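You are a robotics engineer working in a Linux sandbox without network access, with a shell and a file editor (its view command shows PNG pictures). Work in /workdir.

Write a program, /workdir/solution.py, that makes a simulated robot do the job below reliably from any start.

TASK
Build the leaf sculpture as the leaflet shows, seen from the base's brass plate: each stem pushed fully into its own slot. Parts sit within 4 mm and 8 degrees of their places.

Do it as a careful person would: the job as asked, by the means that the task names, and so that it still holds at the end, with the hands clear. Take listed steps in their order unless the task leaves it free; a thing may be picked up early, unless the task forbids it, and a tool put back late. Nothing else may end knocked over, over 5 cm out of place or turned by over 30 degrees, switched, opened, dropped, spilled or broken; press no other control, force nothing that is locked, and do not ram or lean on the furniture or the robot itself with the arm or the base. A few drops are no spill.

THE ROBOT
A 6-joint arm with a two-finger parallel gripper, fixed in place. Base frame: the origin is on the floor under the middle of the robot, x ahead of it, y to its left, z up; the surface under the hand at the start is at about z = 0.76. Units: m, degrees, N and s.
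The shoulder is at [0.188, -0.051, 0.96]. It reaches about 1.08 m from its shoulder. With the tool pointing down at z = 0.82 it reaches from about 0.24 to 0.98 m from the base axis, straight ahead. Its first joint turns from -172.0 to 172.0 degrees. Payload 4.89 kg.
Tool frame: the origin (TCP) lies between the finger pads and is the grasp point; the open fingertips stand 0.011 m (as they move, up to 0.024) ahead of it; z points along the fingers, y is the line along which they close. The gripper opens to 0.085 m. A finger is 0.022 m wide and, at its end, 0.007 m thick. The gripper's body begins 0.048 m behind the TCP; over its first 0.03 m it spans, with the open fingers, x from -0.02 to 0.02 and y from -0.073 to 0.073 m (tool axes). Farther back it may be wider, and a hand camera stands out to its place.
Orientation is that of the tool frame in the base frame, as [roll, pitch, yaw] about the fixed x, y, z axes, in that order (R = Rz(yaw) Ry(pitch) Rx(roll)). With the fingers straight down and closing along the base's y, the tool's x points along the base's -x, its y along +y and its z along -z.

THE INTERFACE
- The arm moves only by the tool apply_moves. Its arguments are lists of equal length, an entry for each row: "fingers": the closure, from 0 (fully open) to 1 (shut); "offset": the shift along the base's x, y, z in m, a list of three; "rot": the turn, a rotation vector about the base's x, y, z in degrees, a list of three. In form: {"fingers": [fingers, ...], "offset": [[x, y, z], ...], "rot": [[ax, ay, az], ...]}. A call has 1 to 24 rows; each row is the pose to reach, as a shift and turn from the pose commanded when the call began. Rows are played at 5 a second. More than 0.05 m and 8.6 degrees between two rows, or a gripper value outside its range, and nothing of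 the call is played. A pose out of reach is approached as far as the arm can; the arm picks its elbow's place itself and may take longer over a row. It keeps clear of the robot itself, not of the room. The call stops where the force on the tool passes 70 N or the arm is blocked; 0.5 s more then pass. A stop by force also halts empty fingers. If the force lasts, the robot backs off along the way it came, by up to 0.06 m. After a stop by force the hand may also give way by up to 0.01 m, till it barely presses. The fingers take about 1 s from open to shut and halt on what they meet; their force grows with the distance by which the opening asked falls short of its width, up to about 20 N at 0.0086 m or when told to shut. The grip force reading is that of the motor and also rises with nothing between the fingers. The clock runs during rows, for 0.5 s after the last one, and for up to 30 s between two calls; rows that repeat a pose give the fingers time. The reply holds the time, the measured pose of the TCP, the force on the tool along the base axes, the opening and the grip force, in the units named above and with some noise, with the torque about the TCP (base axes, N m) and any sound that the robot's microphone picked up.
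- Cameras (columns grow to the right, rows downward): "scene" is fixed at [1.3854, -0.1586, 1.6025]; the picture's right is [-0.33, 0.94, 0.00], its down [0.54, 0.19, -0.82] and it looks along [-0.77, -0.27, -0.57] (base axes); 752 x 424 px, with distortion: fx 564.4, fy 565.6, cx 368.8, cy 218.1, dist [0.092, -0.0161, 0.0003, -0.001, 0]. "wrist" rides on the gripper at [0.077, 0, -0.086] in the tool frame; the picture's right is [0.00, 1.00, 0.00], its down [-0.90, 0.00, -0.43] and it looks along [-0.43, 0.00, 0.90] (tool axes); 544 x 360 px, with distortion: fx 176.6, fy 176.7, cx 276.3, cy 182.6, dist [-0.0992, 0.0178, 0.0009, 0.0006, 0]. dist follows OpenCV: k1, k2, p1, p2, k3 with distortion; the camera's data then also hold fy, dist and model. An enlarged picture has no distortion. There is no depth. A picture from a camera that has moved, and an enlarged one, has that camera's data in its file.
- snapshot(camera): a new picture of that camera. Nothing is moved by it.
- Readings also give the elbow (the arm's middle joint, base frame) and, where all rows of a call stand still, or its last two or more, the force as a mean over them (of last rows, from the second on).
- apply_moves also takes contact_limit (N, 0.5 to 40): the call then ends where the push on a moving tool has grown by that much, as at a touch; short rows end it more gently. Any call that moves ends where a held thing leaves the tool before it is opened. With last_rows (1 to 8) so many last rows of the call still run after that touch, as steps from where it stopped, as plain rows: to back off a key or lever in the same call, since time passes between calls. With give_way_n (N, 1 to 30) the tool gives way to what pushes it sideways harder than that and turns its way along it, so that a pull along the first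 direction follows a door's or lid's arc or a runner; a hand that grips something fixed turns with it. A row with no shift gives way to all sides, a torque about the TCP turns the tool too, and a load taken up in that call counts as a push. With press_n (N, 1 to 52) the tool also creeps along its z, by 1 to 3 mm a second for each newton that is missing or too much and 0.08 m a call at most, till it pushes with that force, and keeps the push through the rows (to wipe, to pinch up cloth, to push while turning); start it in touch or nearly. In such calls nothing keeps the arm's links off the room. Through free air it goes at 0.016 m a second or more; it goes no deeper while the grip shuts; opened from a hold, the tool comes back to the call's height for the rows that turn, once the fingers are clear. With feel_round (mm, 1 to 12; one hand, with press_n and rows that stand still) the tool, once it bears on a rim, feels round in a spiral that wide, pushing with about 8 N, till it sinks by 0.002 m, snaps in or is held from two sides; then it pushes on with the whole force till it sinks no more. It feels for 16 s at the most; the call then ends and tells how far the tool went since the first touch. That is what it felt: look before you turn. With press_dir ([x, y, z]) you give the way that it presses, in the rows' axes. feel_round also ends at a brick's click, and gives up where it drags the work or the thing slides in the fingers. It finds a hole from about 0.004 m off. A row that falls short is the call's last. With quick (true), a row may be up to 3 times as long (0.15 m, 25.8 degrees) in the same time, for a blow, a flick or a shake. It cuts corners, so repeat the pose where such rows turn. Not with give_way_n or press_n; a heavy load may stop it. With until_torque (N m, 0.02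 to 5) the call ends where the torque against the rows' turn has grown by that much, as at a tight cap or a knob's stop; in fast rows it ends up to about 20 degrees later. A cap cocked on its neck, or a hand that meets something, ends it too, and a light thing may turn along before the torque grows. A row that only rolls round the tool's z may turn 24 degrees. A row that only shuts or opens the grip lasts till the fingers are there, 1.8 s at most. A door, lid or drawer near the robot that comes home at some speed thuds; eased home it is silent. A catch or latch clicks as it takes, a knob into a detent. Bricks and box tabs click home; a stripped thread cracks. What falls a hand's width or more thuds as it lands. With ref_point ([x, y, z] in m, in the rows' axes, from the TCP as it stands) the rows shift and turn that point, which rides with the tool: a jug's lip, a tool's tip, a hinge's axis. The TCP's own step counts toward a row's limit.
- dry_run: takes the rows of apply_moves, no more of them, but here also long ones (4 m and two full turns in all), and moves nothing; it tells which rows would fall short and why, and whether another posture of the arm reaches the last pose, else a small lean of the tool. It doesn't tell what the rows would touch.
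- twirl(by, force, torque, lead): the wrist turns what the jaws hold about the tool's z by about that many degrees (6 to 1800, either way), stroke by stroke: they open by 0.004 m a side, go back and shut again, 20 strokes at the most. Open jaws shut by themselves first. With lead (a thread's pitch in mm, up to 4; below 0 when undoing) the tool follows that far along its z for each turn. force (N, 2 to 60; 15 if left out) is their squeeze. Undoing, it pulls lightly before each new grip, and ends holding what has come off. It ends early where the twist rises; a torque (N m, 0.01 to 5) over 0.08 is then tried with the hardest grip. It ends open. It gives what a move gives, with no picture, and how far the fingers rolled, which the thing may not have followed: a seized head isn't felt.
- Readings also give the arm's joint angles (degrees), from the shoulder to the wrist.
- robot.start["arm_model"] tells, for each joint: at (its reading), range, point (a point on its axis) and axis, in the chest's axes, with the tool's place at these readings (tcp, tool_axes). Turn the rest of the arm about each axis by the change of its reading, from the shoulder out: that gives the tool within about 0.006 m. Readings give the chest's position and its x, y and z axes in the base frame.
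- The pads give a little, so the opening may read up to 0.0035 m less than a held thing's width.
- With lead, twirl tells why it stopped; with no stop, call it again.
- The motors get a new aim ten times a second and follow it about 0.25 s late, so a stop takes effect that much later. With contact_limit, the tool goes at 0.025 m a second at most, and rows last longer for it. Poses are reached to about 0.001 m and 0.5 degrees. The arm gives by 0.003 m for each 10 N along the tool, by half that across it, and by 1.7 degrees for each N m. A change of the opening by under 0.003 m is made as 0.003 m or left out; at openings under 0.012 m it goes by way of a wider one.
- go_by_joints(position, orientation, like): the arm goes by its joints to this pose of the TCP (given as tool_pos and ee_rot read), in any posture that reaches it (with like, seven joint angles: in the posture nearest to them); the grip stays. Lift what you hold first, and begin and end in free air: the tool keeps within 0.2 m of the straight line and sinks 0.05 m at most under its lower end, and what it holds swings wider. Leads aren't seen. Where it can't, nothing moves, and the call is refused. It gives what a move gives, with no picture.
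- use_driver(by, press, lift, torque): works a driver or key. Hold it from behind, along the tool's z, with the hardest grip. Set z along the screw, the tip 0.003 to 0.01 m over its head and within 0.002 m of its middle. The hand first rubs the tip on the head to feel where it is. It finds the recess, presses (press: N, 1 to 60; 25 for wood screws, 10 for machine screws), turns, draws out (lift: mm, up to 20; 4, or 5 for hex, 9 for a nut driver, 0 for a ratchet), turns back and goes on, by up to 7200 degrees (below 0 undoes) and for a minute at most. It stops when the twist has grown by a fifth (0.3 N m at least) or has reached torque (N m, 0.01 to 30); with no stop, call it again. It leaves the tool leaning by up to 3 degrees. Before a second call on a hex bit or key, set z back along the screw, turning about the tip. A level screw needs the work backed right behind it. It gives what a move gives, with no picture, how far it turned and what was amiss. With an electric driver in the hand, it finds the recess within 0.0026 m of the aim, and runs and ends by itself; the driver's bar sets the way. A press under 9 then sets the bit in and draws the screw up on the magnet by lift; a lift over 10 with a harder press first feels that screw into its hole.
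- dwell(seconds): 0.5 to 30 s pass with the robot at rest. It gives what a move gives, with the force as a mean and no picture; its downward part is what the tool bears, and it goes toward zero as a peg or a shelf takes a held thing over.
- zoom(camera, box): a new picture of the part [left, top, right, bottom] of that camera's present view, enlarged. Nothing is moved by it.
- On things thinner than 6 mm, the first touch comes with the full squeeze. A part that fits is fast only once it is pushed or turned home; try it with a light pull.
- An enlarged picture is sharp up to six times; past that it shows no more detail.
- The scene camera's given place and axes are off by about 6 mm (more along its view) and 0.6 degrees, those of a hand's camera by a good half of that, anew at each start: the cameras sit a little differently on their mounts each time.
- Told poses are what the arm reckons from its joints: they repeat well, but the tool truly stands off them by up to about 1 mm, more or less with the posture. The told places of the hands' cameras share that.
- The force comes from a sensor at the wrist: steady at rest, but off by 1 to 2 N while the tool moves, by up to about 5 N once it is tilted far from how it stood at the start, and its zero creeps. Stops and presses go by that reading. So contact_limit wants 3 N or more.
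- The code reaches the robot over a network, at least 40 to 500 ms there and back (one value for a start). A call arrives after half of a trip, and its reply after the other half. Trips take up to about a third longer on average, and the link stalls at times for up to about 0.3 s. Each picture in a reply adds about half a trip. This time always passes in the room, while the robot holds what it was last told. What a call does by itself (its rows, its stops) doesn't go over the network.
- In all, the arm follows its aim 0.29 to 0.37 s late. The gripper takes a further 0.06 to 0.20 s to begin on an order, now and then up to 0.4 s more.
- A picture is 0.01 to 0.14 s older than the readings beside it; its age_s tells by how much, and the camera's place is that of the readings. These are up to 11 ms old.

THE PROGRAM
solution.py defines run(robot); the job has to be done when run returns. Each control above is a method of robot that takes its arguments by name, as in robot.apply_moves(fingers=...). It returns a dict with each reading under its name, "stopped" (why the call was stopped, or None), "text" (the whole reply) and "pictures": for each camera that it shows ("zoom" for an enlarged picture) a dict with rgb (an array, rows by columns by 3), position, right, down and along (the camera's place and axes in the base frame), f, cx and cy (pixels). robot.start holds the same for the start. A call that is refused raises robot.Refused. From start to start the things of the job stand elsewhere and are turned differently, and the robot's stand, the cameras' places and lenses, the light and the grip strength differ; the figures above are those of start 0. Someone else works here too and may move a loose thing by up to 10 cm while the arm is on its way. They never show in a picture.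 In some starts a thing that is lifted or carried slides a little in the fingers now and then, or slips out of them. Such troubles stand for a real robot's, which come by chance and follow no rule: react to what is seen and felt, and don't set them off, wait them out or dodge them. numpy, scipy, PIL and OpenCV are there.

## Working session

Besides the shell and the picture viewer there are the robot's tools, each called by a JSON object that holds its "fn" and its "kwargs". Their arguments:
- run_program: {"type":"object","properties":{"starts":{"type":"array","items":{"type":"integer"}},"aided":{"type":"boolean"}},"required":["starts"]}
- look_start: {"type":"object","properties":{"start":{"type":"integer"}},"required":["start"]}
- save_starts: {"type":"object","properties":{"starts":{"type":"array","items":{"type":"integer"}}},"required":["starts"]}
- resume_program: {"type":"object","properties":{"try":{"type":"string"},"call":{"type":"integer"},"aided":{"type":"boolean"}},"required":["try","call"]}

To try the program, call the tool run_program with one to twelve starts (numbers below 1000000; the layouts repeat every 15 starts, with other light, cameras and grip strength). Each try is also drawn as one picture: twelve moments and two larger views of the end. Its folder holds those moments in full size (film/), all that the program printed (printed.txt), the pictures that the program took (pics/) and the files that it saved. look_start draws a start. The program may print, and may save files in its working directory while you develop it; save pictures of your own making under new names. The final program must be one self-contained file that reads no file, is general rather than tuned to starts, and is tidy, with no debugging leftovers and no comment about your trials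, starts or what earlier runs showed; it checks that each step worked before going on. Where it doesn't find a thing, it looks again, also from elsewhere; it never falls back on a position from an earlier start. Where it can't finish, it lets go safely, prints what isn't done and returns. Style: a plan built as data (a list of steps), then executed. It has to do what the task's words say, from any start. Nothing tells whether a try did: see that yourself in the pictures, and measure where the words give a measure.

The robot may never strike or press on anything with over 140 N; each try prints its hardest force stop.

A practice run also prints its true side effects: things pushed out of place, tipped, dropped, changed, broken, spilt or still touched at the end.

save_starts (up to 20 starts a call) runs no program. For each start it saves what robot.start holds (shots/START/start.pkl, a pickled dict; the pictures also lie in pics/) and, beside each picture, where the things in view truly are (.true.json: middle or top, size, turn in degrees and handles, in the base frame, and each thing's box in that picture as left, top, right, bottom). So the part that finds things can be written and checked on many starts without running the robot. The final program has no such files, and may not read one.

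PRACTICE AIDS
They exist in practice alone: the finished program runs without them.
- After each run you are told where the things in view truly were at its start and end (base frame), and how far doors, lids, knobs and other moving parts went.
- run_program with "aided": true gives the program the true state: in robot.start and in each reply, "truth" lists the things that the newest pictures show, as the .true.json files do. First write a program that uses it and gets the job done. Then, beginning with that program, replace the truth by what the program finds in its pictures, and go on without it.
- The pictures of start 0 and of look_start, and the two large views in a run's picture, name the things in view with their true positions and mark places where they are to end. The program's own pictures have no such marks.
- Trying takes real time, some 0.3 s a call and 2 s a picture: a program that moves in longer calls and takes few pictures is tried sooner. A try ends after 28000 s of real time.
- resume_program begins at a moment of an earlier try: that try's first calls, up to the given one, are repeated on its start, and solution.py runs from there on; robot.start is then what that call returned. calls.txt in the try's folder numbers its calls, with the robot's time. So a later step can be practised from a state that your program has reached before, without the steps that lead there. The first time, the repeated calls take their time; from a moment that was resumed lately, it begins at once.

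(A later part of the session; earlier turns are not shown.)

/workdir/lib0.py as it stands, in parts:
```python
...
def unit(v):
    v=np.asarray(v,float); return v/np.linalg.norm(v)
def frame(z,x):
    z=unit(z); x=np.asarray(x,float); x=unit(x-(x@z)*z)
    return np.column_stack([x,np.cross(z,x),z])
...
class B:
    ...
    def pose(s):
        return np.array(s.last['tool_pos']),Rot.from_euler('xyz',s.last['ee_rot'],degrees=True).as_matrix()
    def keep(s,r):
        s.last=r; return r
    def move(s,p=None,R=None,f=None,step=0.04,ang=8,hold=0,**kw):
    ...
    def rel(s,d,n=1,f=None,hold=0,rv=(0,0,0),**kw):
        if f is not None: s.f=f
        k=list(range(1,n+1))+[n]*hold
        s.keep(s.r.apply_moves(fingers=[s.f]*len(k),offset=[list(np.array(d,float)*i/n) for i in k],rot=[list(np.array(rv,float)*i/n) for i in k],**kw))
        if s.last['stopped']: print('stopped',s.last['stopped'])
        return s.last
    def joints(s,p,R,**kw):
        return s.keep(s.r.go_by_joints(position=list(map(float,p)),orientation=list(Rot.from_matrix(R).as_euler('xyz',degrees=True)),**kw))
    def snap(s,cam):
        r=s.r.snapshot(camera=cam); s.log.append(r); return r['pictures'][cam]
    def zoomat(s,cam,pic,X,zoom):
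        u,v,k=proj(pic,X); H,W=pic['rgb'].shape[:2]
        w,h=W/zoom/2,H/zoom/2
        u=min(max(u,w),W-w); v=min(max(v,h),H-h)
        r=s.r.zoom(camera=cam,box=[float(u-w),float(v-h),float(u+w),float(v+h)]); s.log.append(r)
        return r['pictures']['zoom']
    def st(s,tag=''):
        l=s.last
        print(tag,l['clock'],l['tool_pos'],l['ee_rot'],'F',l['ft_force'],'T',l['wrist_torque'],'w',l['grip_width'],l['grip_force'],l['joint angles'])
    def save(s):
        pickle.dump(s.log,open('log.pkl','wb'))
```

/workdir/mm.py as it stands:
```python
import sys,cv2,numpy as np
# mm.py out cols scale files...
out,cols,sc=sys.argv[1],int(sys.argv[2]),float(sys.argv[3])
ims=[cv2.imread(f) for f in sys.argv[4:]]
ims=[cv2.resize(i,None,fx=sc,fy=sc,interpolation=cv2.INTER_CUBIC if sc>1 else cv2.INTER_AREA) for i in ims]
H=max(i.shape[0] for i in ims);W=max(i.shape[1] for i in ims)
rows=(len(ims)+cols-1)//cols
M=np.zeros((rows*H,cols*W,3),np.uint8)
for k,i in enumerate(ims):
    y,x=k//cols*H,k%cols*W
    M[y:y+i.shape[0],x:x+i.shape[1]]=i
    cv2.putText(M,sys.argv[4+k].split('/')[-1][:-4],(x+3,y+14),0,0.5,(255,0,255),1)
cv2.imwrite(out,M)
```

View /workdir/v/a.png

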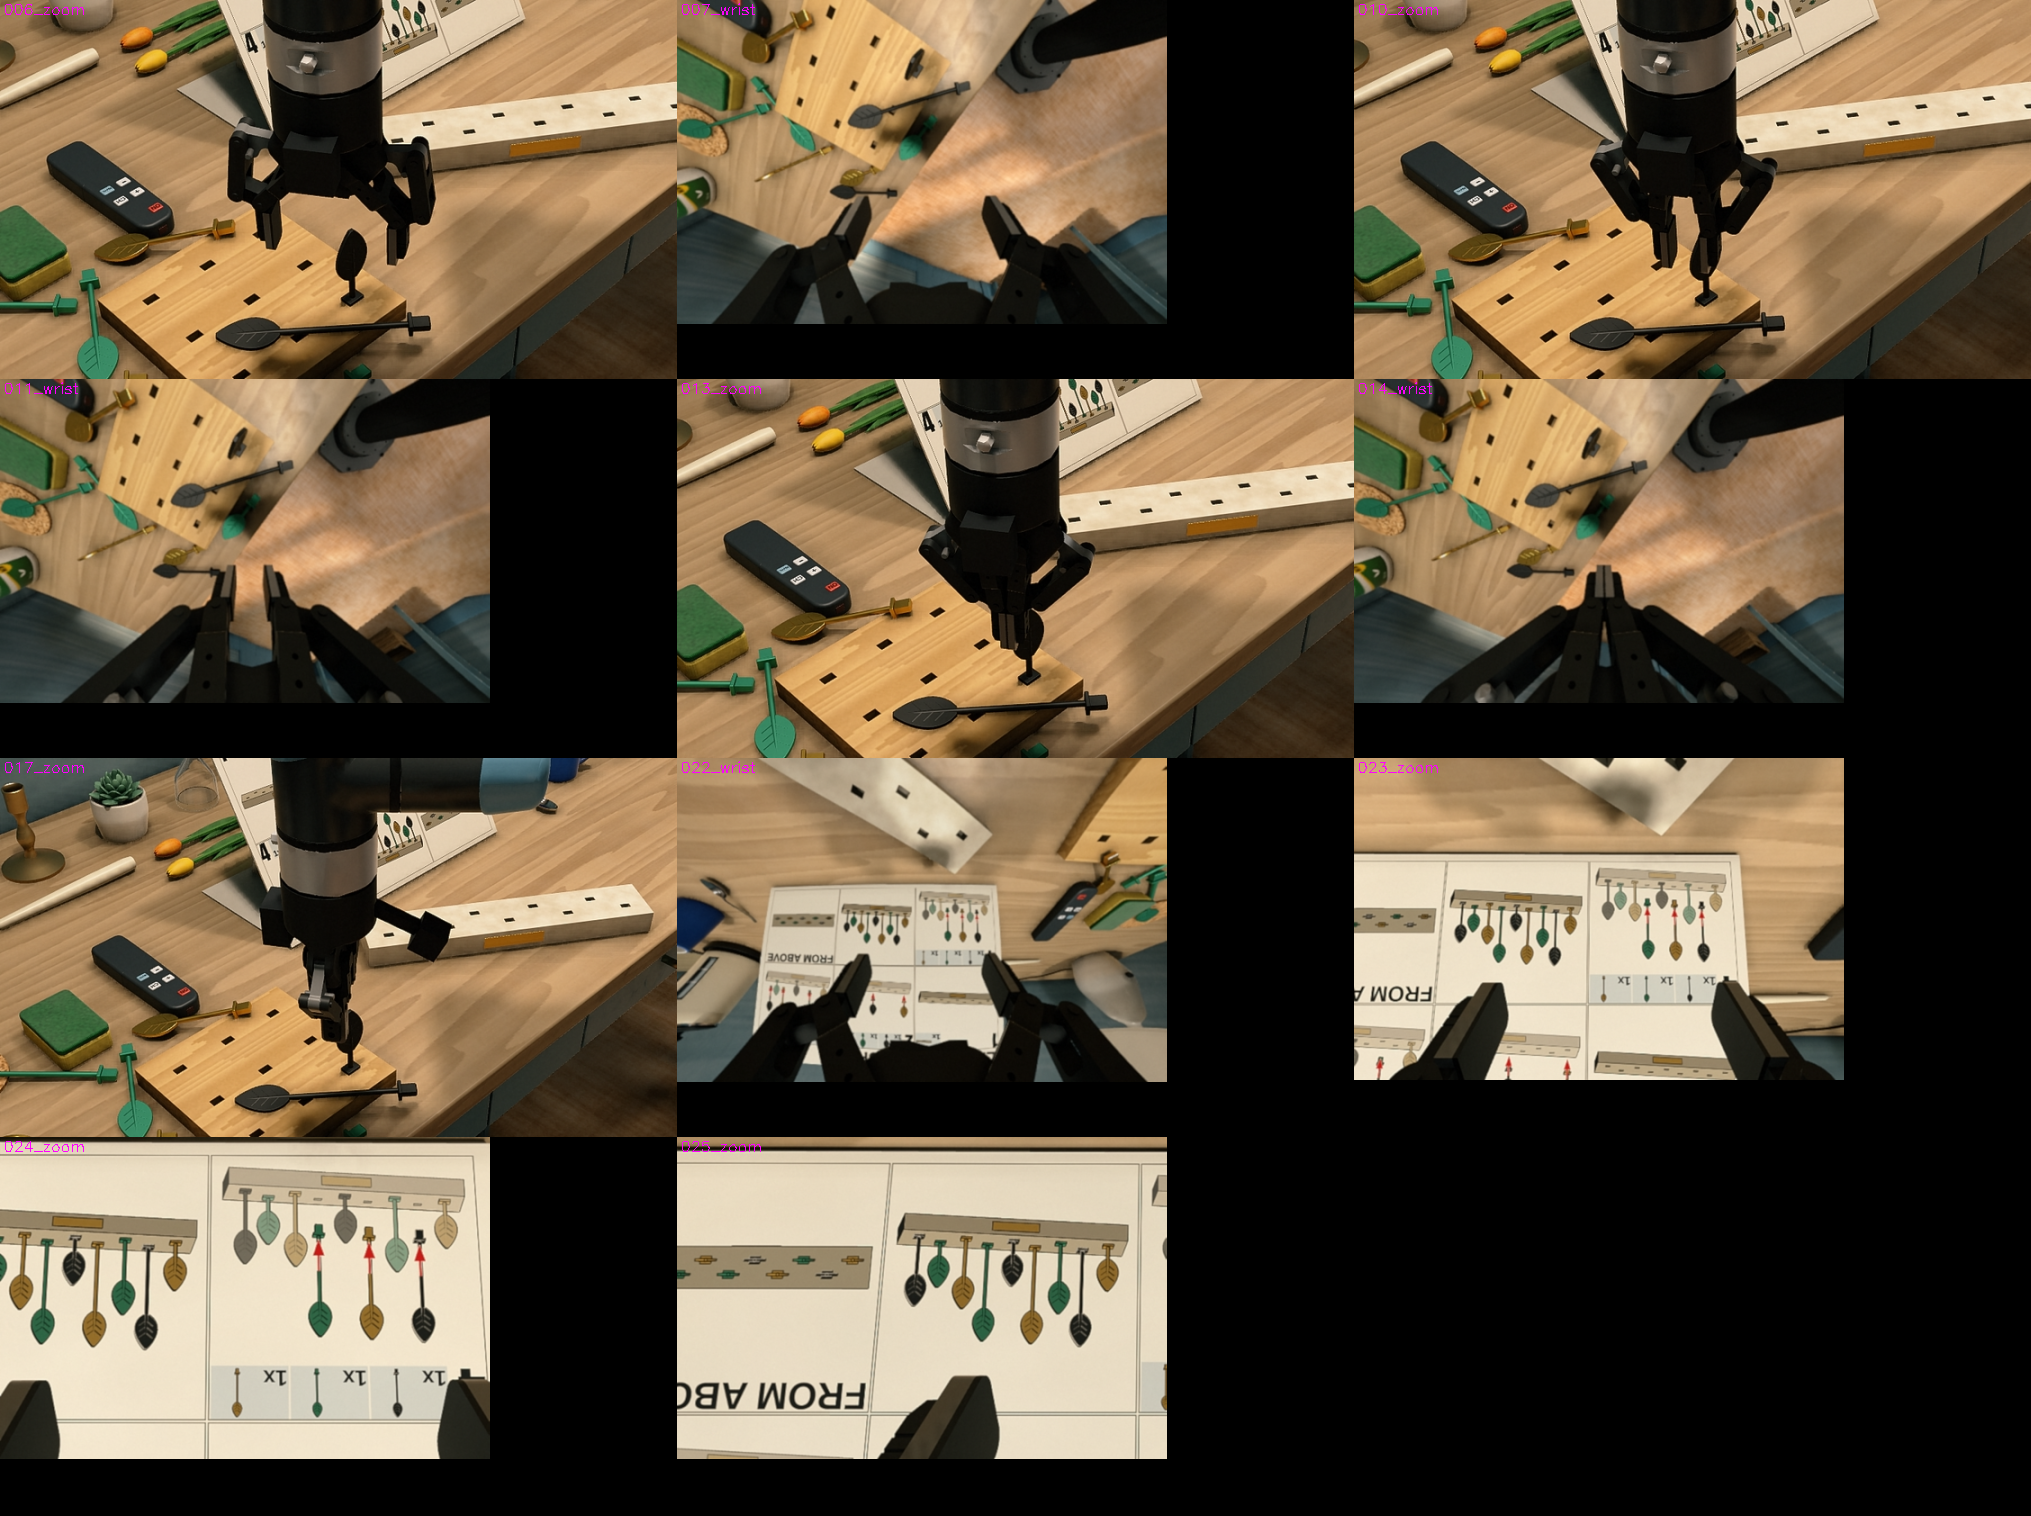

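```bash
cd /workdir; cat >> lib0.py <<'E'
CAM=np.array([0.077,0,-0.086]); CAMZ=unit([-0.43,0,0.90])
def campose(X,look,side,d):
    """tool pose whose camera looks along `look` at X from d; tool +x leans to `side`"""
    Rc=frame(look,side); Rt=frame(CAMZ,[1,0,0]); R=Rc@Rt.T
    return np.array(X)-unit(look)*d-R@CAM,R
def hd(a): return np.array([np.cos(np.radians(a)),np.sin(np.radians(a)),0])
E
cat > body.py <<'E'
def run(robot):
    b=B(robot); sc=b.sc
    # gripper silhouettes
    P=np.array([0.72,-0.2,1.12]); a=unit(P-np.array(sc['position']))
    h=unit(np.cross(a,[0,0,1]))
    dn=np.cross(a,h); dn=dn*np.sign(-dn[2])
    R=frame(dn,a)
    b.joints(P+dn*0.07,R); b.st()
    for f in (0,0.75,0.93):
        b.rel([0,0,0],f=f,hold=6); b.st()
        b.zoomat('scene',sc,P+dn*0.01,2.2)
    R=frame(dn,np.cross(a,dn))
    b.joints(P+dn*0.07,R); b.st()
    b.zoomat('scene',sc,P-dn*0.01,1.7)
    b.zoomat('scene',sc,P+dn*0.07,6)
    b.rel([0,0,0],f=0,hold=6)
    for X,side,zm,d in (([0.765,-0.394,0.765],hd(34+180),3,0.17),([0.609,-0.361,0.765],hd(-94+180),4,0.17),([0.778,-0.538,0.774],hd(143-90),2.4,0.18)):
        p,R=campose(X,[0,0,-1],side,d)
        b.joints(p+[0,0,0.1],R); b.move(p,R,hold=2); b.st()
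        w=b.snap('wrist') if zm==3 else w
        r=robot.zoom(camera='wrist',box=[276-272/zm,182-180/zm,276+272/zm,182+180/zm]); b.log.append(r)
        b.move(p+[0,0,0.15])
    X=[0.183,-0.474,0.792]
    p,R=campose(X,[0,0,-1],hd(57),0.3); b.joints(p,R);b.rel([0,0,0],hold=2)
    for zm in (2,6): r=robot.zoom(camera='wrist',box=[276-272/zm,182-180/zm,276+272/zm,182+180/zm]); b.log.append(r)
    b.save()
E
cat lib0.py body.py > solution.py
```

```text
(no output)
```

{"fn": "run_program", "kwargs": {"starts": [13]}}

```text
start 13: the program crashed; ended at 31 s after 21 calls; force stops 0; side effects: none; picture: runs/007_start13/film.png
truly, at the start (base frame, m): sculpture base middle [0.183, -0.474, 0.776], turned 147.0 degrees; short gold leaf stem middle [0.729, -0.415, 0.765], turned 56.0 degrees; short green leaf stem middle [0.609, -0.361, 0.765], turned -94.0 degrees; short black leaf stem middle [0.52, -0.417, 0.818], turned -180.0 degrees; medium gold leaf stem middle [0.589, -0.611, 0.778], turned 47.0 degrees; medium green leaf stem middle [0.697, -0.574, 0.765], turned 151.0 degrees; medium black leaf stem middle [0.765, -0.394, 0.765], turned -146.0 degrees; tall gold leaf stem middle [0.778, -0.538, 0.774], turned -37.0 degrees; tall green leaf stem middle [0.763, -0.671, 0.768], turned 46.0 degrees; tall black leaf stem middle [0.566, -0.405, 0.787], turned -130.0 degrees
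truly, at the end (base frame, m): sculpture base middle [0.183, -0.474, 0.776], turned 147.0 degrees; short gold leaf stem middle [0.729, -0.415, 0.765], turned 56.0 degrees; short green leaf stem middle [0.609, -0.361, 0.765], turned -94.0 degrees; short black leaf stem middle [0.52, -0.417, 0.818], turned -180.0 degrees; medium gold leaf stem middle [0.589, -0.611, 0.778], turned 47.0 degrees; medium green leaf stem middle [0.697, -0.574, 0.765], turned 151.0 degrees; medium black leaf stem middle [0.765, -0.394, 0.765], turned -146.0 degrees; tall gold leaf stem middle [0.778, -0.538, 0.774], turned -37.0 degrees; tall green leaf stem middle [0.763, -0.671, 0.768], turned 46.0 degrees; tall black leaf stem middle [0.566, -0.405, 0.787], turned -130.0 degrees; leaf packing block middle [0.585, -0.482, 0.772], turned -180.0 degrees; left table drawer middle [0.6, -0.51, 0.65], slid to 0.0 (shut 0.0, open 0.33); sponge middle [0.7, -0.7, 0.776]; television remote middle [0.579, -0.72, 0.772], turned 91.0 degrees; coaster middle [0.82, -0.721, 0.763], turned 180.0 degrees
truly, parts that move: left table drawer slides from 0 (shut) to 330 (open) mm: 0 at the start, 0 to 0 on the way, 0 at the end; spray trigger turns from 0 (shut) to 20 (open) degrees: -0 at the start, -0 to -0 on the way, -0 at the end
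 2.0 [0.7517, -0.1674, 1.0675] [-179.9, 40.7, -133.2] F [-0.4, 0.8, -0.2] T [-0.1, -0.12, -0.04] w 0.0851 0.0 [-37.7, 21.9, 0.0, 84.7, 111.4, 49.6, -82.7]
 4.3 [0.7517, -0.1674, 1.0676] [-179.9, 40.7, -133.3] F [-0.6, 1.1, -0.2] T [-0.14, -0.14, -0.09] w 0.0851 0.1 [-37.7, 21.9, 0.0, 84.8, 111.5, 49.5, -82.6]
 7.7 [0.7517, -0.1674, 1.0676] [-179.9, 40.7, -133.3] F [-0.5, 0.7, -0.1] T [-0.11, -0.12, -0.05] w 0.0217 0.1 [-37.7, 21.9, 0.0, 84.8, 111.5, 49.5, -82.6]
 10.4 [0.7517, -0.1674, 1.0676] [-179.9, 40.7, -133.3] F [-0.3, 0.6, -0.4] T [-0.08, -0.12, -0.04] w 0.0055 0.0 [-37.7, 21.9, 0.0, 84.8, 111.5, 49.5, -82.6]
 13.3 [0.7514, -0.1671, 1.0672] [-139.3, -0.1, -43.6] F [-0.5, 0.3, -0.4] T [-0.06, -0.15, 0.0] w 0.0055 0.1 [-37.7, 21.8, 0.0, 85.0, 111.9, 49.5, -172.3]
 22.3 [0.7914, -0.3752, 0.8239] [180.0, -25.8, -145.9] F [0.9, -0.7, -0.3] T [0.09, 0.16, -0.08] w 0.0851 0.0 [-29.9, 65.0, 0.0, 36.4, 89.4, 113.1, -61.6]
 29.2 [0.6072, -0.3935, 0.8247] [-179.9, -25.5, 86.1] F [-0.1, 0.3, -1.1] T [-0.01, -0.03, -0.01] w 0.0851 0.1 [-53.1, 42.7, 0.0, 77.1, 99.9, 73.8, 37.9]
Traceback (most recent call last):
  File "solution.py", line 83, in run
    b.joints(p+[0,0,0.1],R); b.move(p,R,hold=2); b.st()
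    ~~~~~~~~^^^^^^^^^^^^^^^
  File "solution.py", line 45, in joints
    return s.keep(s.r.go_by_joints(position=list(map(float,p)),orientation=list(Rot.from_matrix(R).as_euler('xyz',degrees=True)),**kw))
                  ~~~~~~~~~~~~~~~~^^^^^^^^^^^^^^^^^^^^^^^^^^^^^^^^^^^^^^^^^^^^^^^^^^^^^^^^^^^^^^^^^^^^^^^^^^^^^^^^^^^^^^^^^^^^^^^^^^^^
Refused: it found no way there; nothing moved
```

```bash
cd /workdir; ls runs/007_start13/pics | grep png | tr '\n' ' '; python3 mm.py v/a.png 2 1.3 $(ls runs/007_start13/pics/*zoom.png | grep -v 000_); cat runs/007_start13/pics/003_zoom.json
```

```text
000_scene.png 000_wrist.png 003_zoom.png 006_zoom.png 008_zoom.png 011_zoom.png 012_zoom.png 017_wrist.png 018_zoom.png 023_zoom.png {"position": [1.0005, 0.0962, 1.472], "right": [-0.7132, 0.7009, 0.0], "down": [0.4409, 0.4486, -0.7774], "along": [-0.5449, -0.5545, -0.629], "f": 1021.7, "cx": 389.0, "cy": 159.4, "age_s": 0.037}
```

View /workdir/v/a.png

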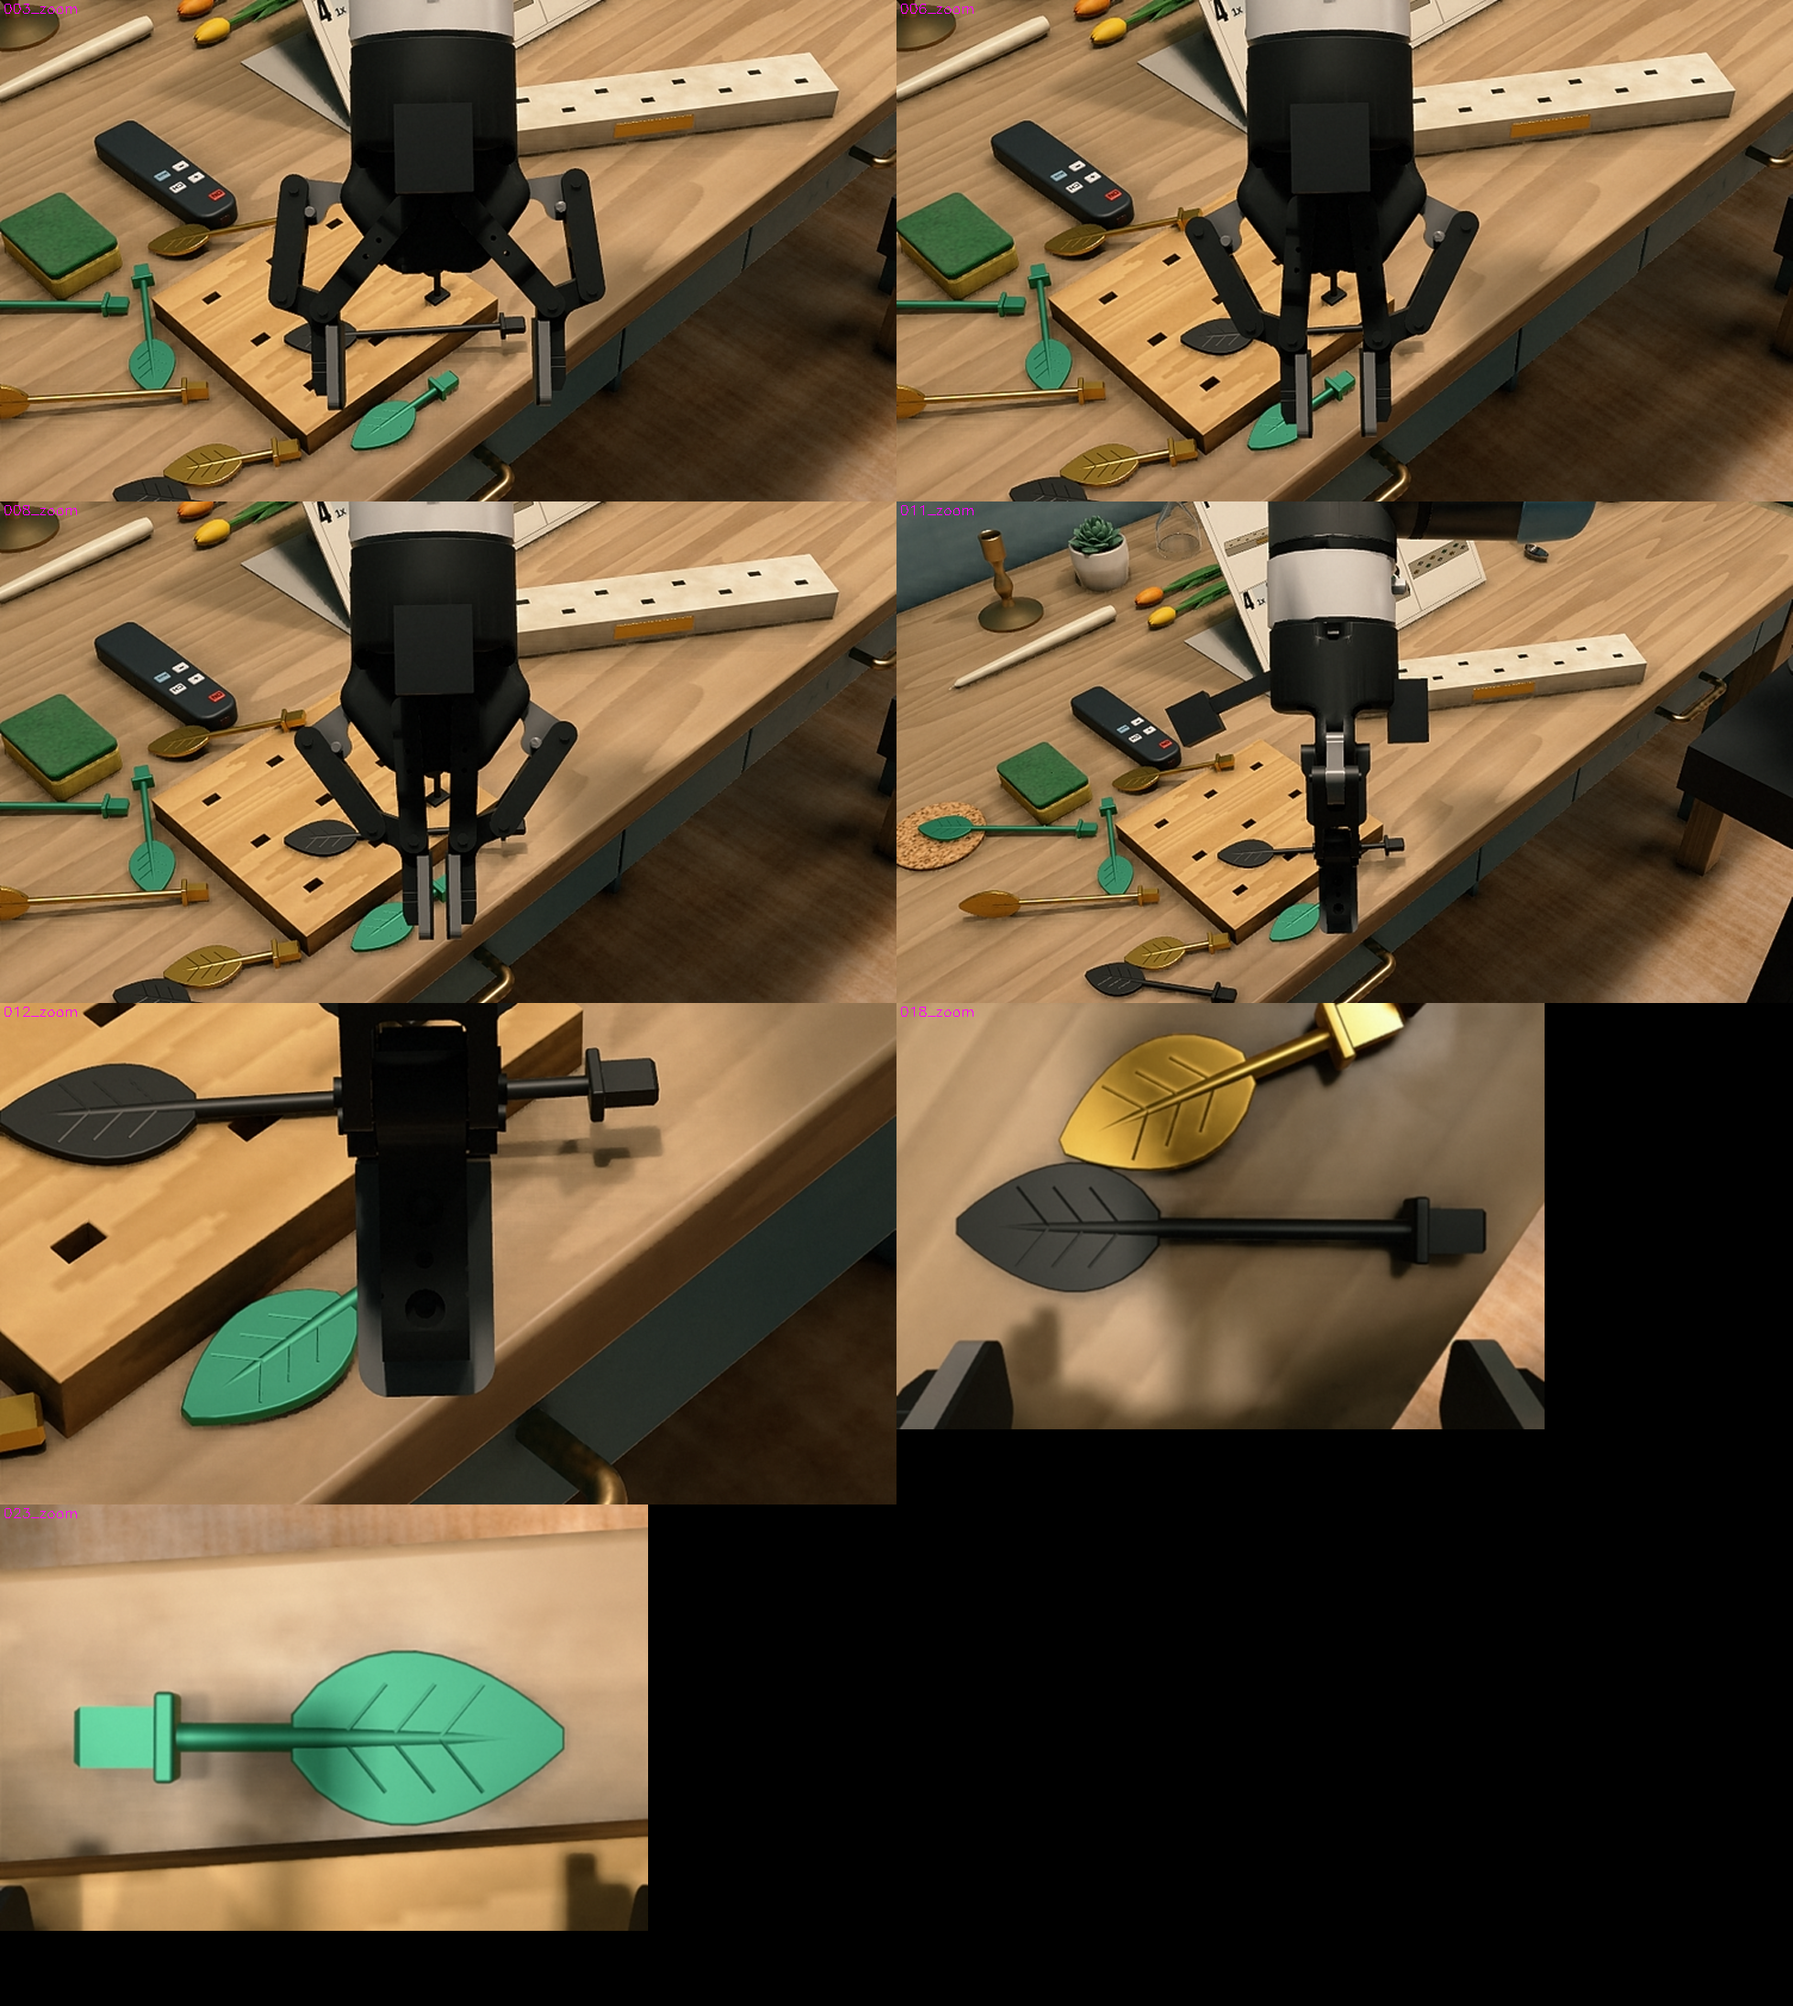

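```bash
cd /workdir; cat >> lib0.py <<'E'
Z=np.array([0,0,1.]); ORG=np.array([0.06,0,0.96])
def rot(ax,deg): return Rot.from_rotvec(unit(ax)*np.radians(deg)).as_matrix()
def fk(q):
    q1,q2,q3,q4,q5,q6=q
    u=hd(q1);a=hd(q1+90); r=np.radians
    el=ORG+0.425*(u*np.sin(r(q2))+Z*np.cos(r(q2)))
    w1=el+0.392*(u*np.sin(r(q2+q3))+Z*np.cos(r(q2+q3)))
    ph=r(q2+q3-q4); n=u*np.cos(ph)-Z*np.sin(ph); m=np.cross(a,n)
    z=rot(-n,q5-90)@m
    x=rot(z,q6)@(-n)
    W=w1+0.134*a+0.1*n
    return W+0.2422*z,np.column_stack([x,np.cross(z,x),z])
def ik(p,R):
    z=R[:,2]; W=p-0.2422*z-ORG
    q1=np.degrees(np.arctan2(W[1],W[0])-np.arcsin(0.134/np.hypot(W[0],W[1])))
    u=hd(q1);a=hd(q1+90); n=unit(np.cross(z,a)); m=np.cross(a,n)
    w=W-0.1*n; ru,rz=w@u,w[2]
    c=(ru*ru+rz*rz-0.425**2-0.392**2)/(2*0.425*0.392)
    if abs(c)>1: return None
    q3=np.arccos(c); q2=np.arctan2(ru,rz)-np.arctan2(0.392*np.sin(q3),0.425+0.392*np.cos(q3))
    ph=np.arctan2(-n[2],n@u)
    q5=90+np.degrees(np.arctan2(np.cross(m,z)@-n,m@z))
    q6=np.degrees(np.arctan2(np.cross(-n,R[:,0])@z,-n@R[:,0]))
    return np.array([q1,np.degrees(q2),np.degrees(q3),np.degrees(q2+q3-ph),q5,q6])
def travel(b,p,R,**kw):
    p0,R0=b.pose(); q0=ik(p0,R0); q1=ik(np.array(p,float),R); print('q',q1.round(0))
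    n=1
    while True:
        path=[]
        for t in np.arange(0,n+1)/n:
            path.append((p0+(p-p0)*t,fk(q0+(q1-q0)*t)[1]))
        if all(np.linalg.norm(a[0]-c[0])<0.045 and np.degrees(Rot.from_matrix(a[1]@c[1].T).magnitude())<8 for a,c in zip(path,path[1:])): break
        n+=1
    path=path+[path[-1]]
    i=0
    while i<len(path)-1:
        seg=path[i+1:i+19]; pr,Rr=path[i]
        b.keep(b.r.apply_moves(fingers=[b.f]*len(seg),offset=[list(s[0]-pr) for s in seg],rot=[list(Rot.from_matrix(s[1]@Rr.T).as_rotvec(degrees=True)) for s in seg],**kw))
        if b.last['stopped']: print('stopped',b.last['stopped']); return
        i+=len(seg)
def wz(b,zm,c=(276,182)):
    r=b.r.zoom(camera='wrist',box=[c[0]-272/zm,c[1]-180/zm,c[0]+272/zm,c[1]+180/zm]); b.log.append(r); return r['pictures']['zoom']
E
python3 - <<'E'
from lib0 import *
for p,e,q in (([0.7517,-0.1674,1.0675],[-179.9,40.7,-133.2],[-37.7,21.9,84.7,111.4,49.6,-82.7]),([0.7914,-0.3752,0.8239],[180.0,-25.8,-145.9],[-29.9,65.0,36.4,89.4,113.1,-61.6]),([0.2802,-0.5795,0.9503],[-179.8,26.1,90.1],[-79.8,14.9,114.0,154.7,94.7,9.1])):
    R=Rot.from_euler('xyz',e,degrees=True).as_matrix(); print(ik(np.array(p),R).round(1),q,fk(q)[0].round(4),p)
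import json
def load(f):
    p={k:(np.array(v) if isinstance(v,list) else v) for k,v in json.load(open(f+'.json')).items()}; return p
def back(p,u,v,z):
    d=p['along']+p['right']*(u-p['cx'])/p['f']+p['down']*(v-p['cy'])/p['f']; return p['position']+d*(z-p['position'][2])/d[2]
p=load('runs/007_start13/pics/018_zoom'); k=1.2096
print(back(p,(971-910)/k,(1244-1018)/k,0.763),back(p,(1508-910)/k,(1250-1018)/k,0.77))
p=load('runs/004_start13/pics/002_zoom')
c=np.array([0.183,-0.474,0.792]); 
P=np.array([back(p,(u-902)/1.2,v/1.2,0.792) for u,v in((1089,263),(1147,232),(1222,247),(1277,216),(1354,231),(1482,215),(1531,185),(1608,199))])
print(((P-c)@np.array([hd(147),hd(237)]).T).round(4))
E
cat > body.py <<'E'
def run(robot):
    b=B(robot); sc=b.sc
    X=[0.183,-0.474,0.792]
    p,R=campose(X,[0,0,-1],hd(57),0.3); travel(b,p,R)
    for zm in (2,6): wz(b,zm)
    # medium black: leaf heading
    d=hd(-56); c=np.array([0.765,-0.394,0.765])
    g=c-d*0.072+d*0.06
    al=np.radians(45)
    z=-Z*np.cos(al)-d*np.sin(al); R=frame(z,-d)
    tip=g.copy(); tip[2]=0.76
    tcp=tip-R@[-0.011,0,0.024]
    b.f=0.72
    travel(b,tcp+[0,0,0.2],R); b.move(tcp+[0,0,0.012],R,hold=2); b.st('above')
    wz(b,2.5)
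    b.rel([0,0,-0.02],n=8,contact_limit=4); b.st('touch'); print(b.last['text']); print('corner',b.pose()[0]+R@[-0.011,0,0.024])
    b.rel([0,0,0],hold=2); b.st('rest');print('corner',b.pose()[0]+R@[-0.011,0,0.024])
    b.rel([0,0,0.001],hold=2); b.st('back');print('corner',b.pose()[0]+R@[-0.011,0,0.024])
    b.zoomat('scene',sc,g,6)
    b.rel([0,0,0],f=1,hold=3); b.st('shut')
    b.zoomat('scene',sc,g,6)
    b.rel([0,0,0.1],n=5,hold=1); b.st('lift')
    b.zoomat('scene',sc,g+[0,0,0.1],4); wz(b,3)
    b.save()
E
cat lib0.py body.py > solution.py
```

```text
[-37.8  21.9  84.6 111.3  49.5 -82.8] [-37.7, 21.9, 84.7, 111.4, 49.6, -82.7] [ 0.7517 -0.1668  1.0669] [0.7517, -0.1674, 1.0675]
[-29.9  65.   36.4  89.4 113.  -61.5] [-29.9, 65.0, 36.4, 89.4, 113.1, -61.6] [ 0.7911 -0.3754  0.8234] [0.7914, -0.3752, 0.8239]
[-79.8  14.9 114.  154.6  94.6   9.1] [-79.8, 14.9, 114.0, 154.7, 94.7, 9.1] [ 0.2803 -0.5796  0.9507] [0.2802, -0.5795, 0.9503]
[ 0.80851986 -0.45472704  0.763     ] [ 0.7268162  -0.33168582  0.77      ]
[[-0.1636  0.0007]
 [-0.1234  0.0245]
 [-0.084   0.0008]
 [-0.0434  0.0252]
 [-0.0034  0.0011]
 [ 0.0767  0.0019]
 [ 0.1177  0.0265]
 [ 0.1574  0.0029]]
```

{"fn": "run_program", "kwargs": {"starts": [13], "aided": true}}

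```text
start 13: the program crashed; ended at 5 s after 3 calls; force stops 0; side effects: none; picture: runs/008_start13/film.png
truly, at the start (base frame, m): sculpture base middle [0.183, -0.474, 0.776], turned 147.0 degrees; short gold leaf stem middle [0.729, -0.415, 0.765], turned 56.0 degrees; short green leaf stem middle [0.609, -0.361, 0.765], turned -94.0 degrees; short black leaf stem middle [0.52, -0.417, 0.818], turned -180.0 degrees; medium gold leaf stem middle [0.589, -0.611, 0.778], turned 47.0 degrees; medium green leaf stem middle [0.697, -0.574, 0.765], turned 151.0 degrees; medium black leaf stem middle [0.765, -0.394, 0.765], turned -146.0 degrees; tall gold leaf stem middle [0.778, -0.538, 0.774], turned -37.0 degrees; tall green leaf stem middle [0.763, -0.671, 0.768], turned 46.0 degrees; tall black leaf stem middle [0.566, -0.405, 0.787], turned -130.0 degrees
truly, at the end (base frame, m): sculpture base middle [0.183, -0.474, 0.776], turned 147.0 degrees; short gold leaf stem middle [0.729, -0.415, 0.765], turned 56.0 degrees; short green leaf stem middle [0.609, -0.361, 0.765], turned -94.0 degrees; short black leaf stem middle [0.52, -0.417, 0.818], turned -180.0 degrees; medium gold leaf stem middle [0.589, -0.611, 0.778], turned 47.0 degrees; medium green leaf stem middle [0.697, -0.574, 0.765], turned 151.0 degrees; medium black leaf stem middle [0.765, -0.394, 0.765], turned -146.0 degrees; tall gold leaf stem middle [0.778, -0.538, 0.774], turned -37.0 degrees; tall green leaf stem middle [0.763, -0.671, 0.768], turned 46.0 degrees; tall black leaf stem middle [0.566, -0.405, 0.787], turned -130.0 degrees; sculpture leaflet middle [0.196, -0.743, 0.893], turned -180.0 degrees; teaspoon middle [-0.14, -0.69, 0.767], turned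 80.0 degrees; right table drawer middle [-0.1, -0.51, 0.65], slid to 0.0 (shut 0.0, open 0.33)
truly, parts that move: right table drawer slides from 0 (shut) to 330 (open) mm: 0 at the start, 0 to 0 on the way, 0 at the end
q [-98.  16.  94.  86.  80.  22.]
Traceback (most recent call last):
  File "solution.py", line 120, in run
    travel(b,tcp+[0,0,0.2],R); b.move(tcp+[0,0,0.012],R,hold=2); b.st('above')
    ~~~~~~^^^^^^^^^^^^^^^^^^^
  File "solution.py", line 90, in travel
    p0,R0=b.pose(); q0=ik(p0,R0); q1=ik(np.array(p,float),R); print('q',q1.round(0))
                                                                        ^^^^^^^^
AttributeError: 'NoneType' object has no attribute 'round'
```

```bash
cd /workdir; cat > body.py <<'E'
def run(robot):
    b=B(robot); sc=b.sc
    X=[0.183,-0.474,0.792]
    p,R=campose(X,[0,0,-1],hd(57),0.3); travel(b,p,R)
    for zm in (2,6): wz(b,zm)
    d=hd(-56.4); c=np.array([0.7665,-0.393,0.765])
    R=frame(-Z,-d); b.f=0.72
    g=c-d*0.015
    travel(b,g+[0,0,0.2],R); b.move([g[0],g[1],0.792],R,hold=2); b.st('above')
    b.rel([0,0,-0.02],n=8,contact_limit=4); b.st('touch'); print(b.last['stopped'])
    b.rel([0,0,0],hold=2); b.st('rest')
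    b.rel([0,0,0.001],hold=2); b.st('back')
    b.rel([0,0,0],f=1,hold=3); b.st('shut'); z0=b.pose()[0][2]
    b.rel([0,0,0.15],n=5); b.st('lift'); wz(b,3)
    d=hd(180); R=frame(-Z,-d); g=np.array([0.39,-0.40,0.765])
    travel(b,g+[0,0,0.2],R); b.move([g[0],g[1],z0+0.001],R,hold=2); b.st('down')
    b.rel([0,0,0],f=0.72,hold=3); b.rel([0,0,0.08],n=3,hold=1); wz(b,2)
    al=np.radians(45)
    z=-Z*np.cos(al)-d*np.sin(al); R=frame(z,-d)
    tip=g.copy(); tip[2]=0.76
    tcp=tip-R@[-0.011,0,0.024]
    travel(b,tcp+[0,0,0.1],R); b.move(tcp+[0,0,0.012],R,hold=2); b.st('above')
    wz(b,2.5)
    b.rel([0,0,-0.02],n=8,contact_limit=4); b.st('touch'); print('corner',b.pose()[0]+R@[-0.011,0,0.024])
    b.rel([0,0,0],hold=2); b.st('rest');print('corner',b.pose()[0]+R@[-0.011,0,0.024])
    b.rel([0,0,0.001],hold=2); b.st('back');print('corner',b.pose()[0]+R@[-0.011,0,0.024])
    b.zoomat('scene',sc,g,6)
    b.rel([0,0,0],f=1,hold=3); b.st('shut')
    b.zoomat('scene',sc,g,6)
    b.rel([0,0,0.1],n=5,hold=1); b.st('lift')
    b.zoomat('scene',sc,g+[0,0,0.1],4); wz(b,3)
    b.save()
E
cat lib0.py body.py > solution.py
```

```text
(no output)
```

{"fn": "run_program", "kwargs": {"starts": [13], "aided": true}}

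```text
start 13: the program ran to its end; ended at 44 s after 28 calls; force stops 0; side effects: leaf medium black is still touched; picture: runs/009_start13/film.png
truly, at the start (base frame, m): sculpture base middle [0.183, -0.474, 0.776], turned 147.0 degrees; short gold leaf stem middle [0.729, -0.415, 0.765], turned 56.0 degrees; short green leaf stem middle [0.609, -0.361, 0.765], turned -94.0 degrees; short black leaf stem middle [0.52, -0.417, 0.818], turned -180.0 degrees; medium gold leaf stem middle [0.589, -0.611, 0.778], turned 47.0 degrees; medium green leaf stem middle [0.697, -0.574, 0.765], turned 151.0 degrees; medium black leaf stem middle [0.765, -0.394, 0.765], turned -146.0 degrees; tall gold leaf stem middle [0.778, -0.538, 0.774], turned -37.0 degrees; tall green leaf stem middle [0.763, -0.671, 0.768], turned 46.0 degrees; tall black leaf stem middle [0.566, -0.405, 0.787], turned -130.0 degrees
truly, at the end (base frame, m): sculpture base middle [0.183, -0.474, 0.776], turned 147.0 degrees; short gold leaf stem middle [0.729, -0.415, 0.765], turned 56.0 degrees; short green leaf stem middle [0.609, -0.361, 0.765], turned -94.0 degrees; short black leaf stem middle [0.52, -0.417, 0.818], turned -180.0 degrees; medium gold leaf stem middle [0.589, -0.611, 0.778], turned 47.0 degrees; medium green leaf stem middle [0.697, -0.574, 0.765], turned 151.0 degrees; medium black leaf stem middle [0.375, -0.4, 0.865], turned 90.0 degrees; tall gold leaf stem middle [0.778, -0.538, 0.774], turned -37.0 degrees; tall green leaf stem middle [0.763, -0.671, 0.768], turned 46.0 degrees; tall black leaf stem middle [0.566, -0.405, 0.787], turned -130.0 degrees; leaf packing block middle [0.585, -0.482, 0.772], turned -180.0 degrees; remote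 power key middle [0.57, -0.651, 0.784], slid to -0.0 (shut 0.0, open 0.002); left table drawer middle [0.6, -0.51, 0.65], slid to 0.0 (shut 0.0, open 0.33); remote louder key middle [0.568, -0.685, 0.784], slid to -0.0 (shut 0.0, open 0.002); remote channel key middle [0.588, -0.684, 0.784], slid to -0.0 (shut 0.0, open 0.002); remote quieter key middle [0.569, -0.709, 0.784], slid to -0.0 (shut 0.0, open 0.002)
truly, parts that move: right table drawer slides from 0 (shut) to 330 (open) mm: 0 at the start, 0 to 0 on the way, 0 at the end; left table drawer slides from 0 (shut) to 330 (open) mm: 0 at the start, 0 to 0 on the way, 0 at the end; spray trigger turns from 0 (shut) to 20 (open) degrees: -0 at the start, -0 to -0 on the way, -0 at the end; remote power key slides from 0 (shut) to 2 (open) mm: -0 at the start, -0 to -0 on the way, -0 at the end; remote louder key slides from 0 (shut) to 2 (open) mm: -0 at the start, -0 to -0 on the way, -0 at the end; remote channel key slides from 0 (shut) to 2 (open) mm: -0 at the start, -0 to -0 on the way, -0 at the end; remote quieter key slides from 0 (shut) to 2 (open) mm: -0 at the start, -0 to -0 on the way, -0 at the end
e force on the tool changed by as much as was asked; the commanded pose now lies on the row's line, as far along as the tool got
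touch 12.5 [0.7577, -0.3805, 0.7854] [-180.0, 0.2, 123.4] F [0.3, 0.0, 0.6] T [-0.04, 0.0, 0.01] w 0.0236 0.0 [-38.3, 52.9, 0.0, 65.9, 119.0, 90.1, 18.3]
stopped in row 5: the force on the tool changed by as much as was asked; the commanded pose now lies on the row's line, as far along as the tool got
rest 13.9 [0.7577, -0.3804, 0.7854] [-180.0, 0.2, 123.4] F [0.0, 0.1, 0.1] T [-0.02, 0.02, 0.0] w 0.0236 0.1 [-38.3, 52.9, 0.0, 65.9, 119.0, 90.1, 18.3]
back 15.4 [0.7578, -0.3802, 0.7862] [-180.0, 0.2, 123.4] F [0.3, 0.3, -0.2] T [-0.05, 0.04, 0.01] w 0.0236 0.1 [-38.3, 52.9, 0.0, 65.8, 118.9, 90.1, 18.3]
shut 17.4 [0.7578, -0.3802, 0.7862] [-180.0, 0.2, 123.4] F [0.1, 0.3, 0.5] T [-0.05, 0.03, 0.01] w 0.0061 33.5 [-38.3, 52.9, 0.0, 65.9, 118.9, 90.1, 18.3]
lift 19.2 [0.7577, -0.3803, 0.9361] [-180.0, 0.1, 123.4] F [-0.4, -0.1, -1.0] T [0.04, -0.04, 0.01] w 0.0061 33.0 [-38.3, 44.9, 0.0, 57.4, 102.4, 90.1, 18.3]
q [-65.   7. 110. 116.  90. 115.]
down 25.9 [0.3904, -0.3998, 0.787] [-179.8, 0.0, -0.1] F [0.0, 0.2, -0.7] T [-0.04, 0.0, -0.01] w 0.0061 32.0 [-65.5, 24.1, 0.0, 120.4, 144.3, 89.9, 114.6]
q [-88.  12. 134. 148.  45.  93.]
above 33.8 [0.3809, -0.3994, 0.7963] [179.8, -45.1, 0.1] F [0.0, 0.1, 0.5] T [-0.03, 0.0, 0.03] w 0.0239 0.0 [-87.8, 27.0, 0.0, 136.5, 165.9, 44.9, 93.2]
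stopped stopped in row 7: the force on the tool changed by as much as was asked; the commanded pose now lies on the row's line, as far along as the tool got
touch 36.1 [0.3811, -0.3997, 0.7856] [179.8, -45.2, 0.1] F [0.6, 0.7, 1.5] T [-0.07, 0.06, -0.04] w 0.0239 0.0 [-87.8, 29.1, 0.0, 136.5, 168.0, 44.9, 93.2]
corner [ 0.39029239 -0.3997      0.76085126]
rest 37.5 [0.3811, -0.3997, 0.7856] [179.8, -45.1, 0.1] F [0.5, 0.2, 0.8] T [-0.03, 0.05, 0.0] w 0.0239 0.1 [-87.8, 29.1, 0.0, 136.5, 168.0, 44.9, 93.2]
corner [ 0.39029239 -0.3997      0.76085126]
back 39.0 [0.3812, -0.3996, 0.7864] [179.8, -45.1, 0.1] F [0.3, -0.1, 0.9] T [0.01, 0.06, 0.03] w 0.0239 0.1 [-87.8, 28.9, 0.0, 136.5, 167.8, 44.9, 93.2]
corner [ 0.39039239 -0.3996      0.76165126]
shut 41.4 [0.3812, -0.3997, 0.7863] [179.8, -45.1, 0.1] F [0.3, 0.2, 0.4] T [-0.04, 0.02, -0.02] w 0.0061 33.4 [-87.8, 28.9, 0.0, 136.5, 167.8, 44.9, 93.2]
lift 43.6 [0.3811, -0.3997, 0.8863] [179.8, -45.1, 0.1] F [0.0, 0.5, -0.3] T [-0.07, -0.02, -0.02] w 0.0061 33.5 [-87.8, 11.4, 0.0, 134.3, 148.2, 44.9, 93.2]
```

```bash
cd /workdir; cat runs/009_start13/calls.txt | tail -8;  python3 mm.py v/a.png 3 0.85 $(ls runs/009_start13/pics/*zoom.png | grep -v 000_)
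```

```text
21 37.5 s apply_moves
22 39.0 s apply_moves
23 39.1 s zoom
24 41.4 s apply_moves
25 41.5 s zoom
26 43.6 s apply_moves
27 43.8 s zoom
28 44.0 s zoom
```

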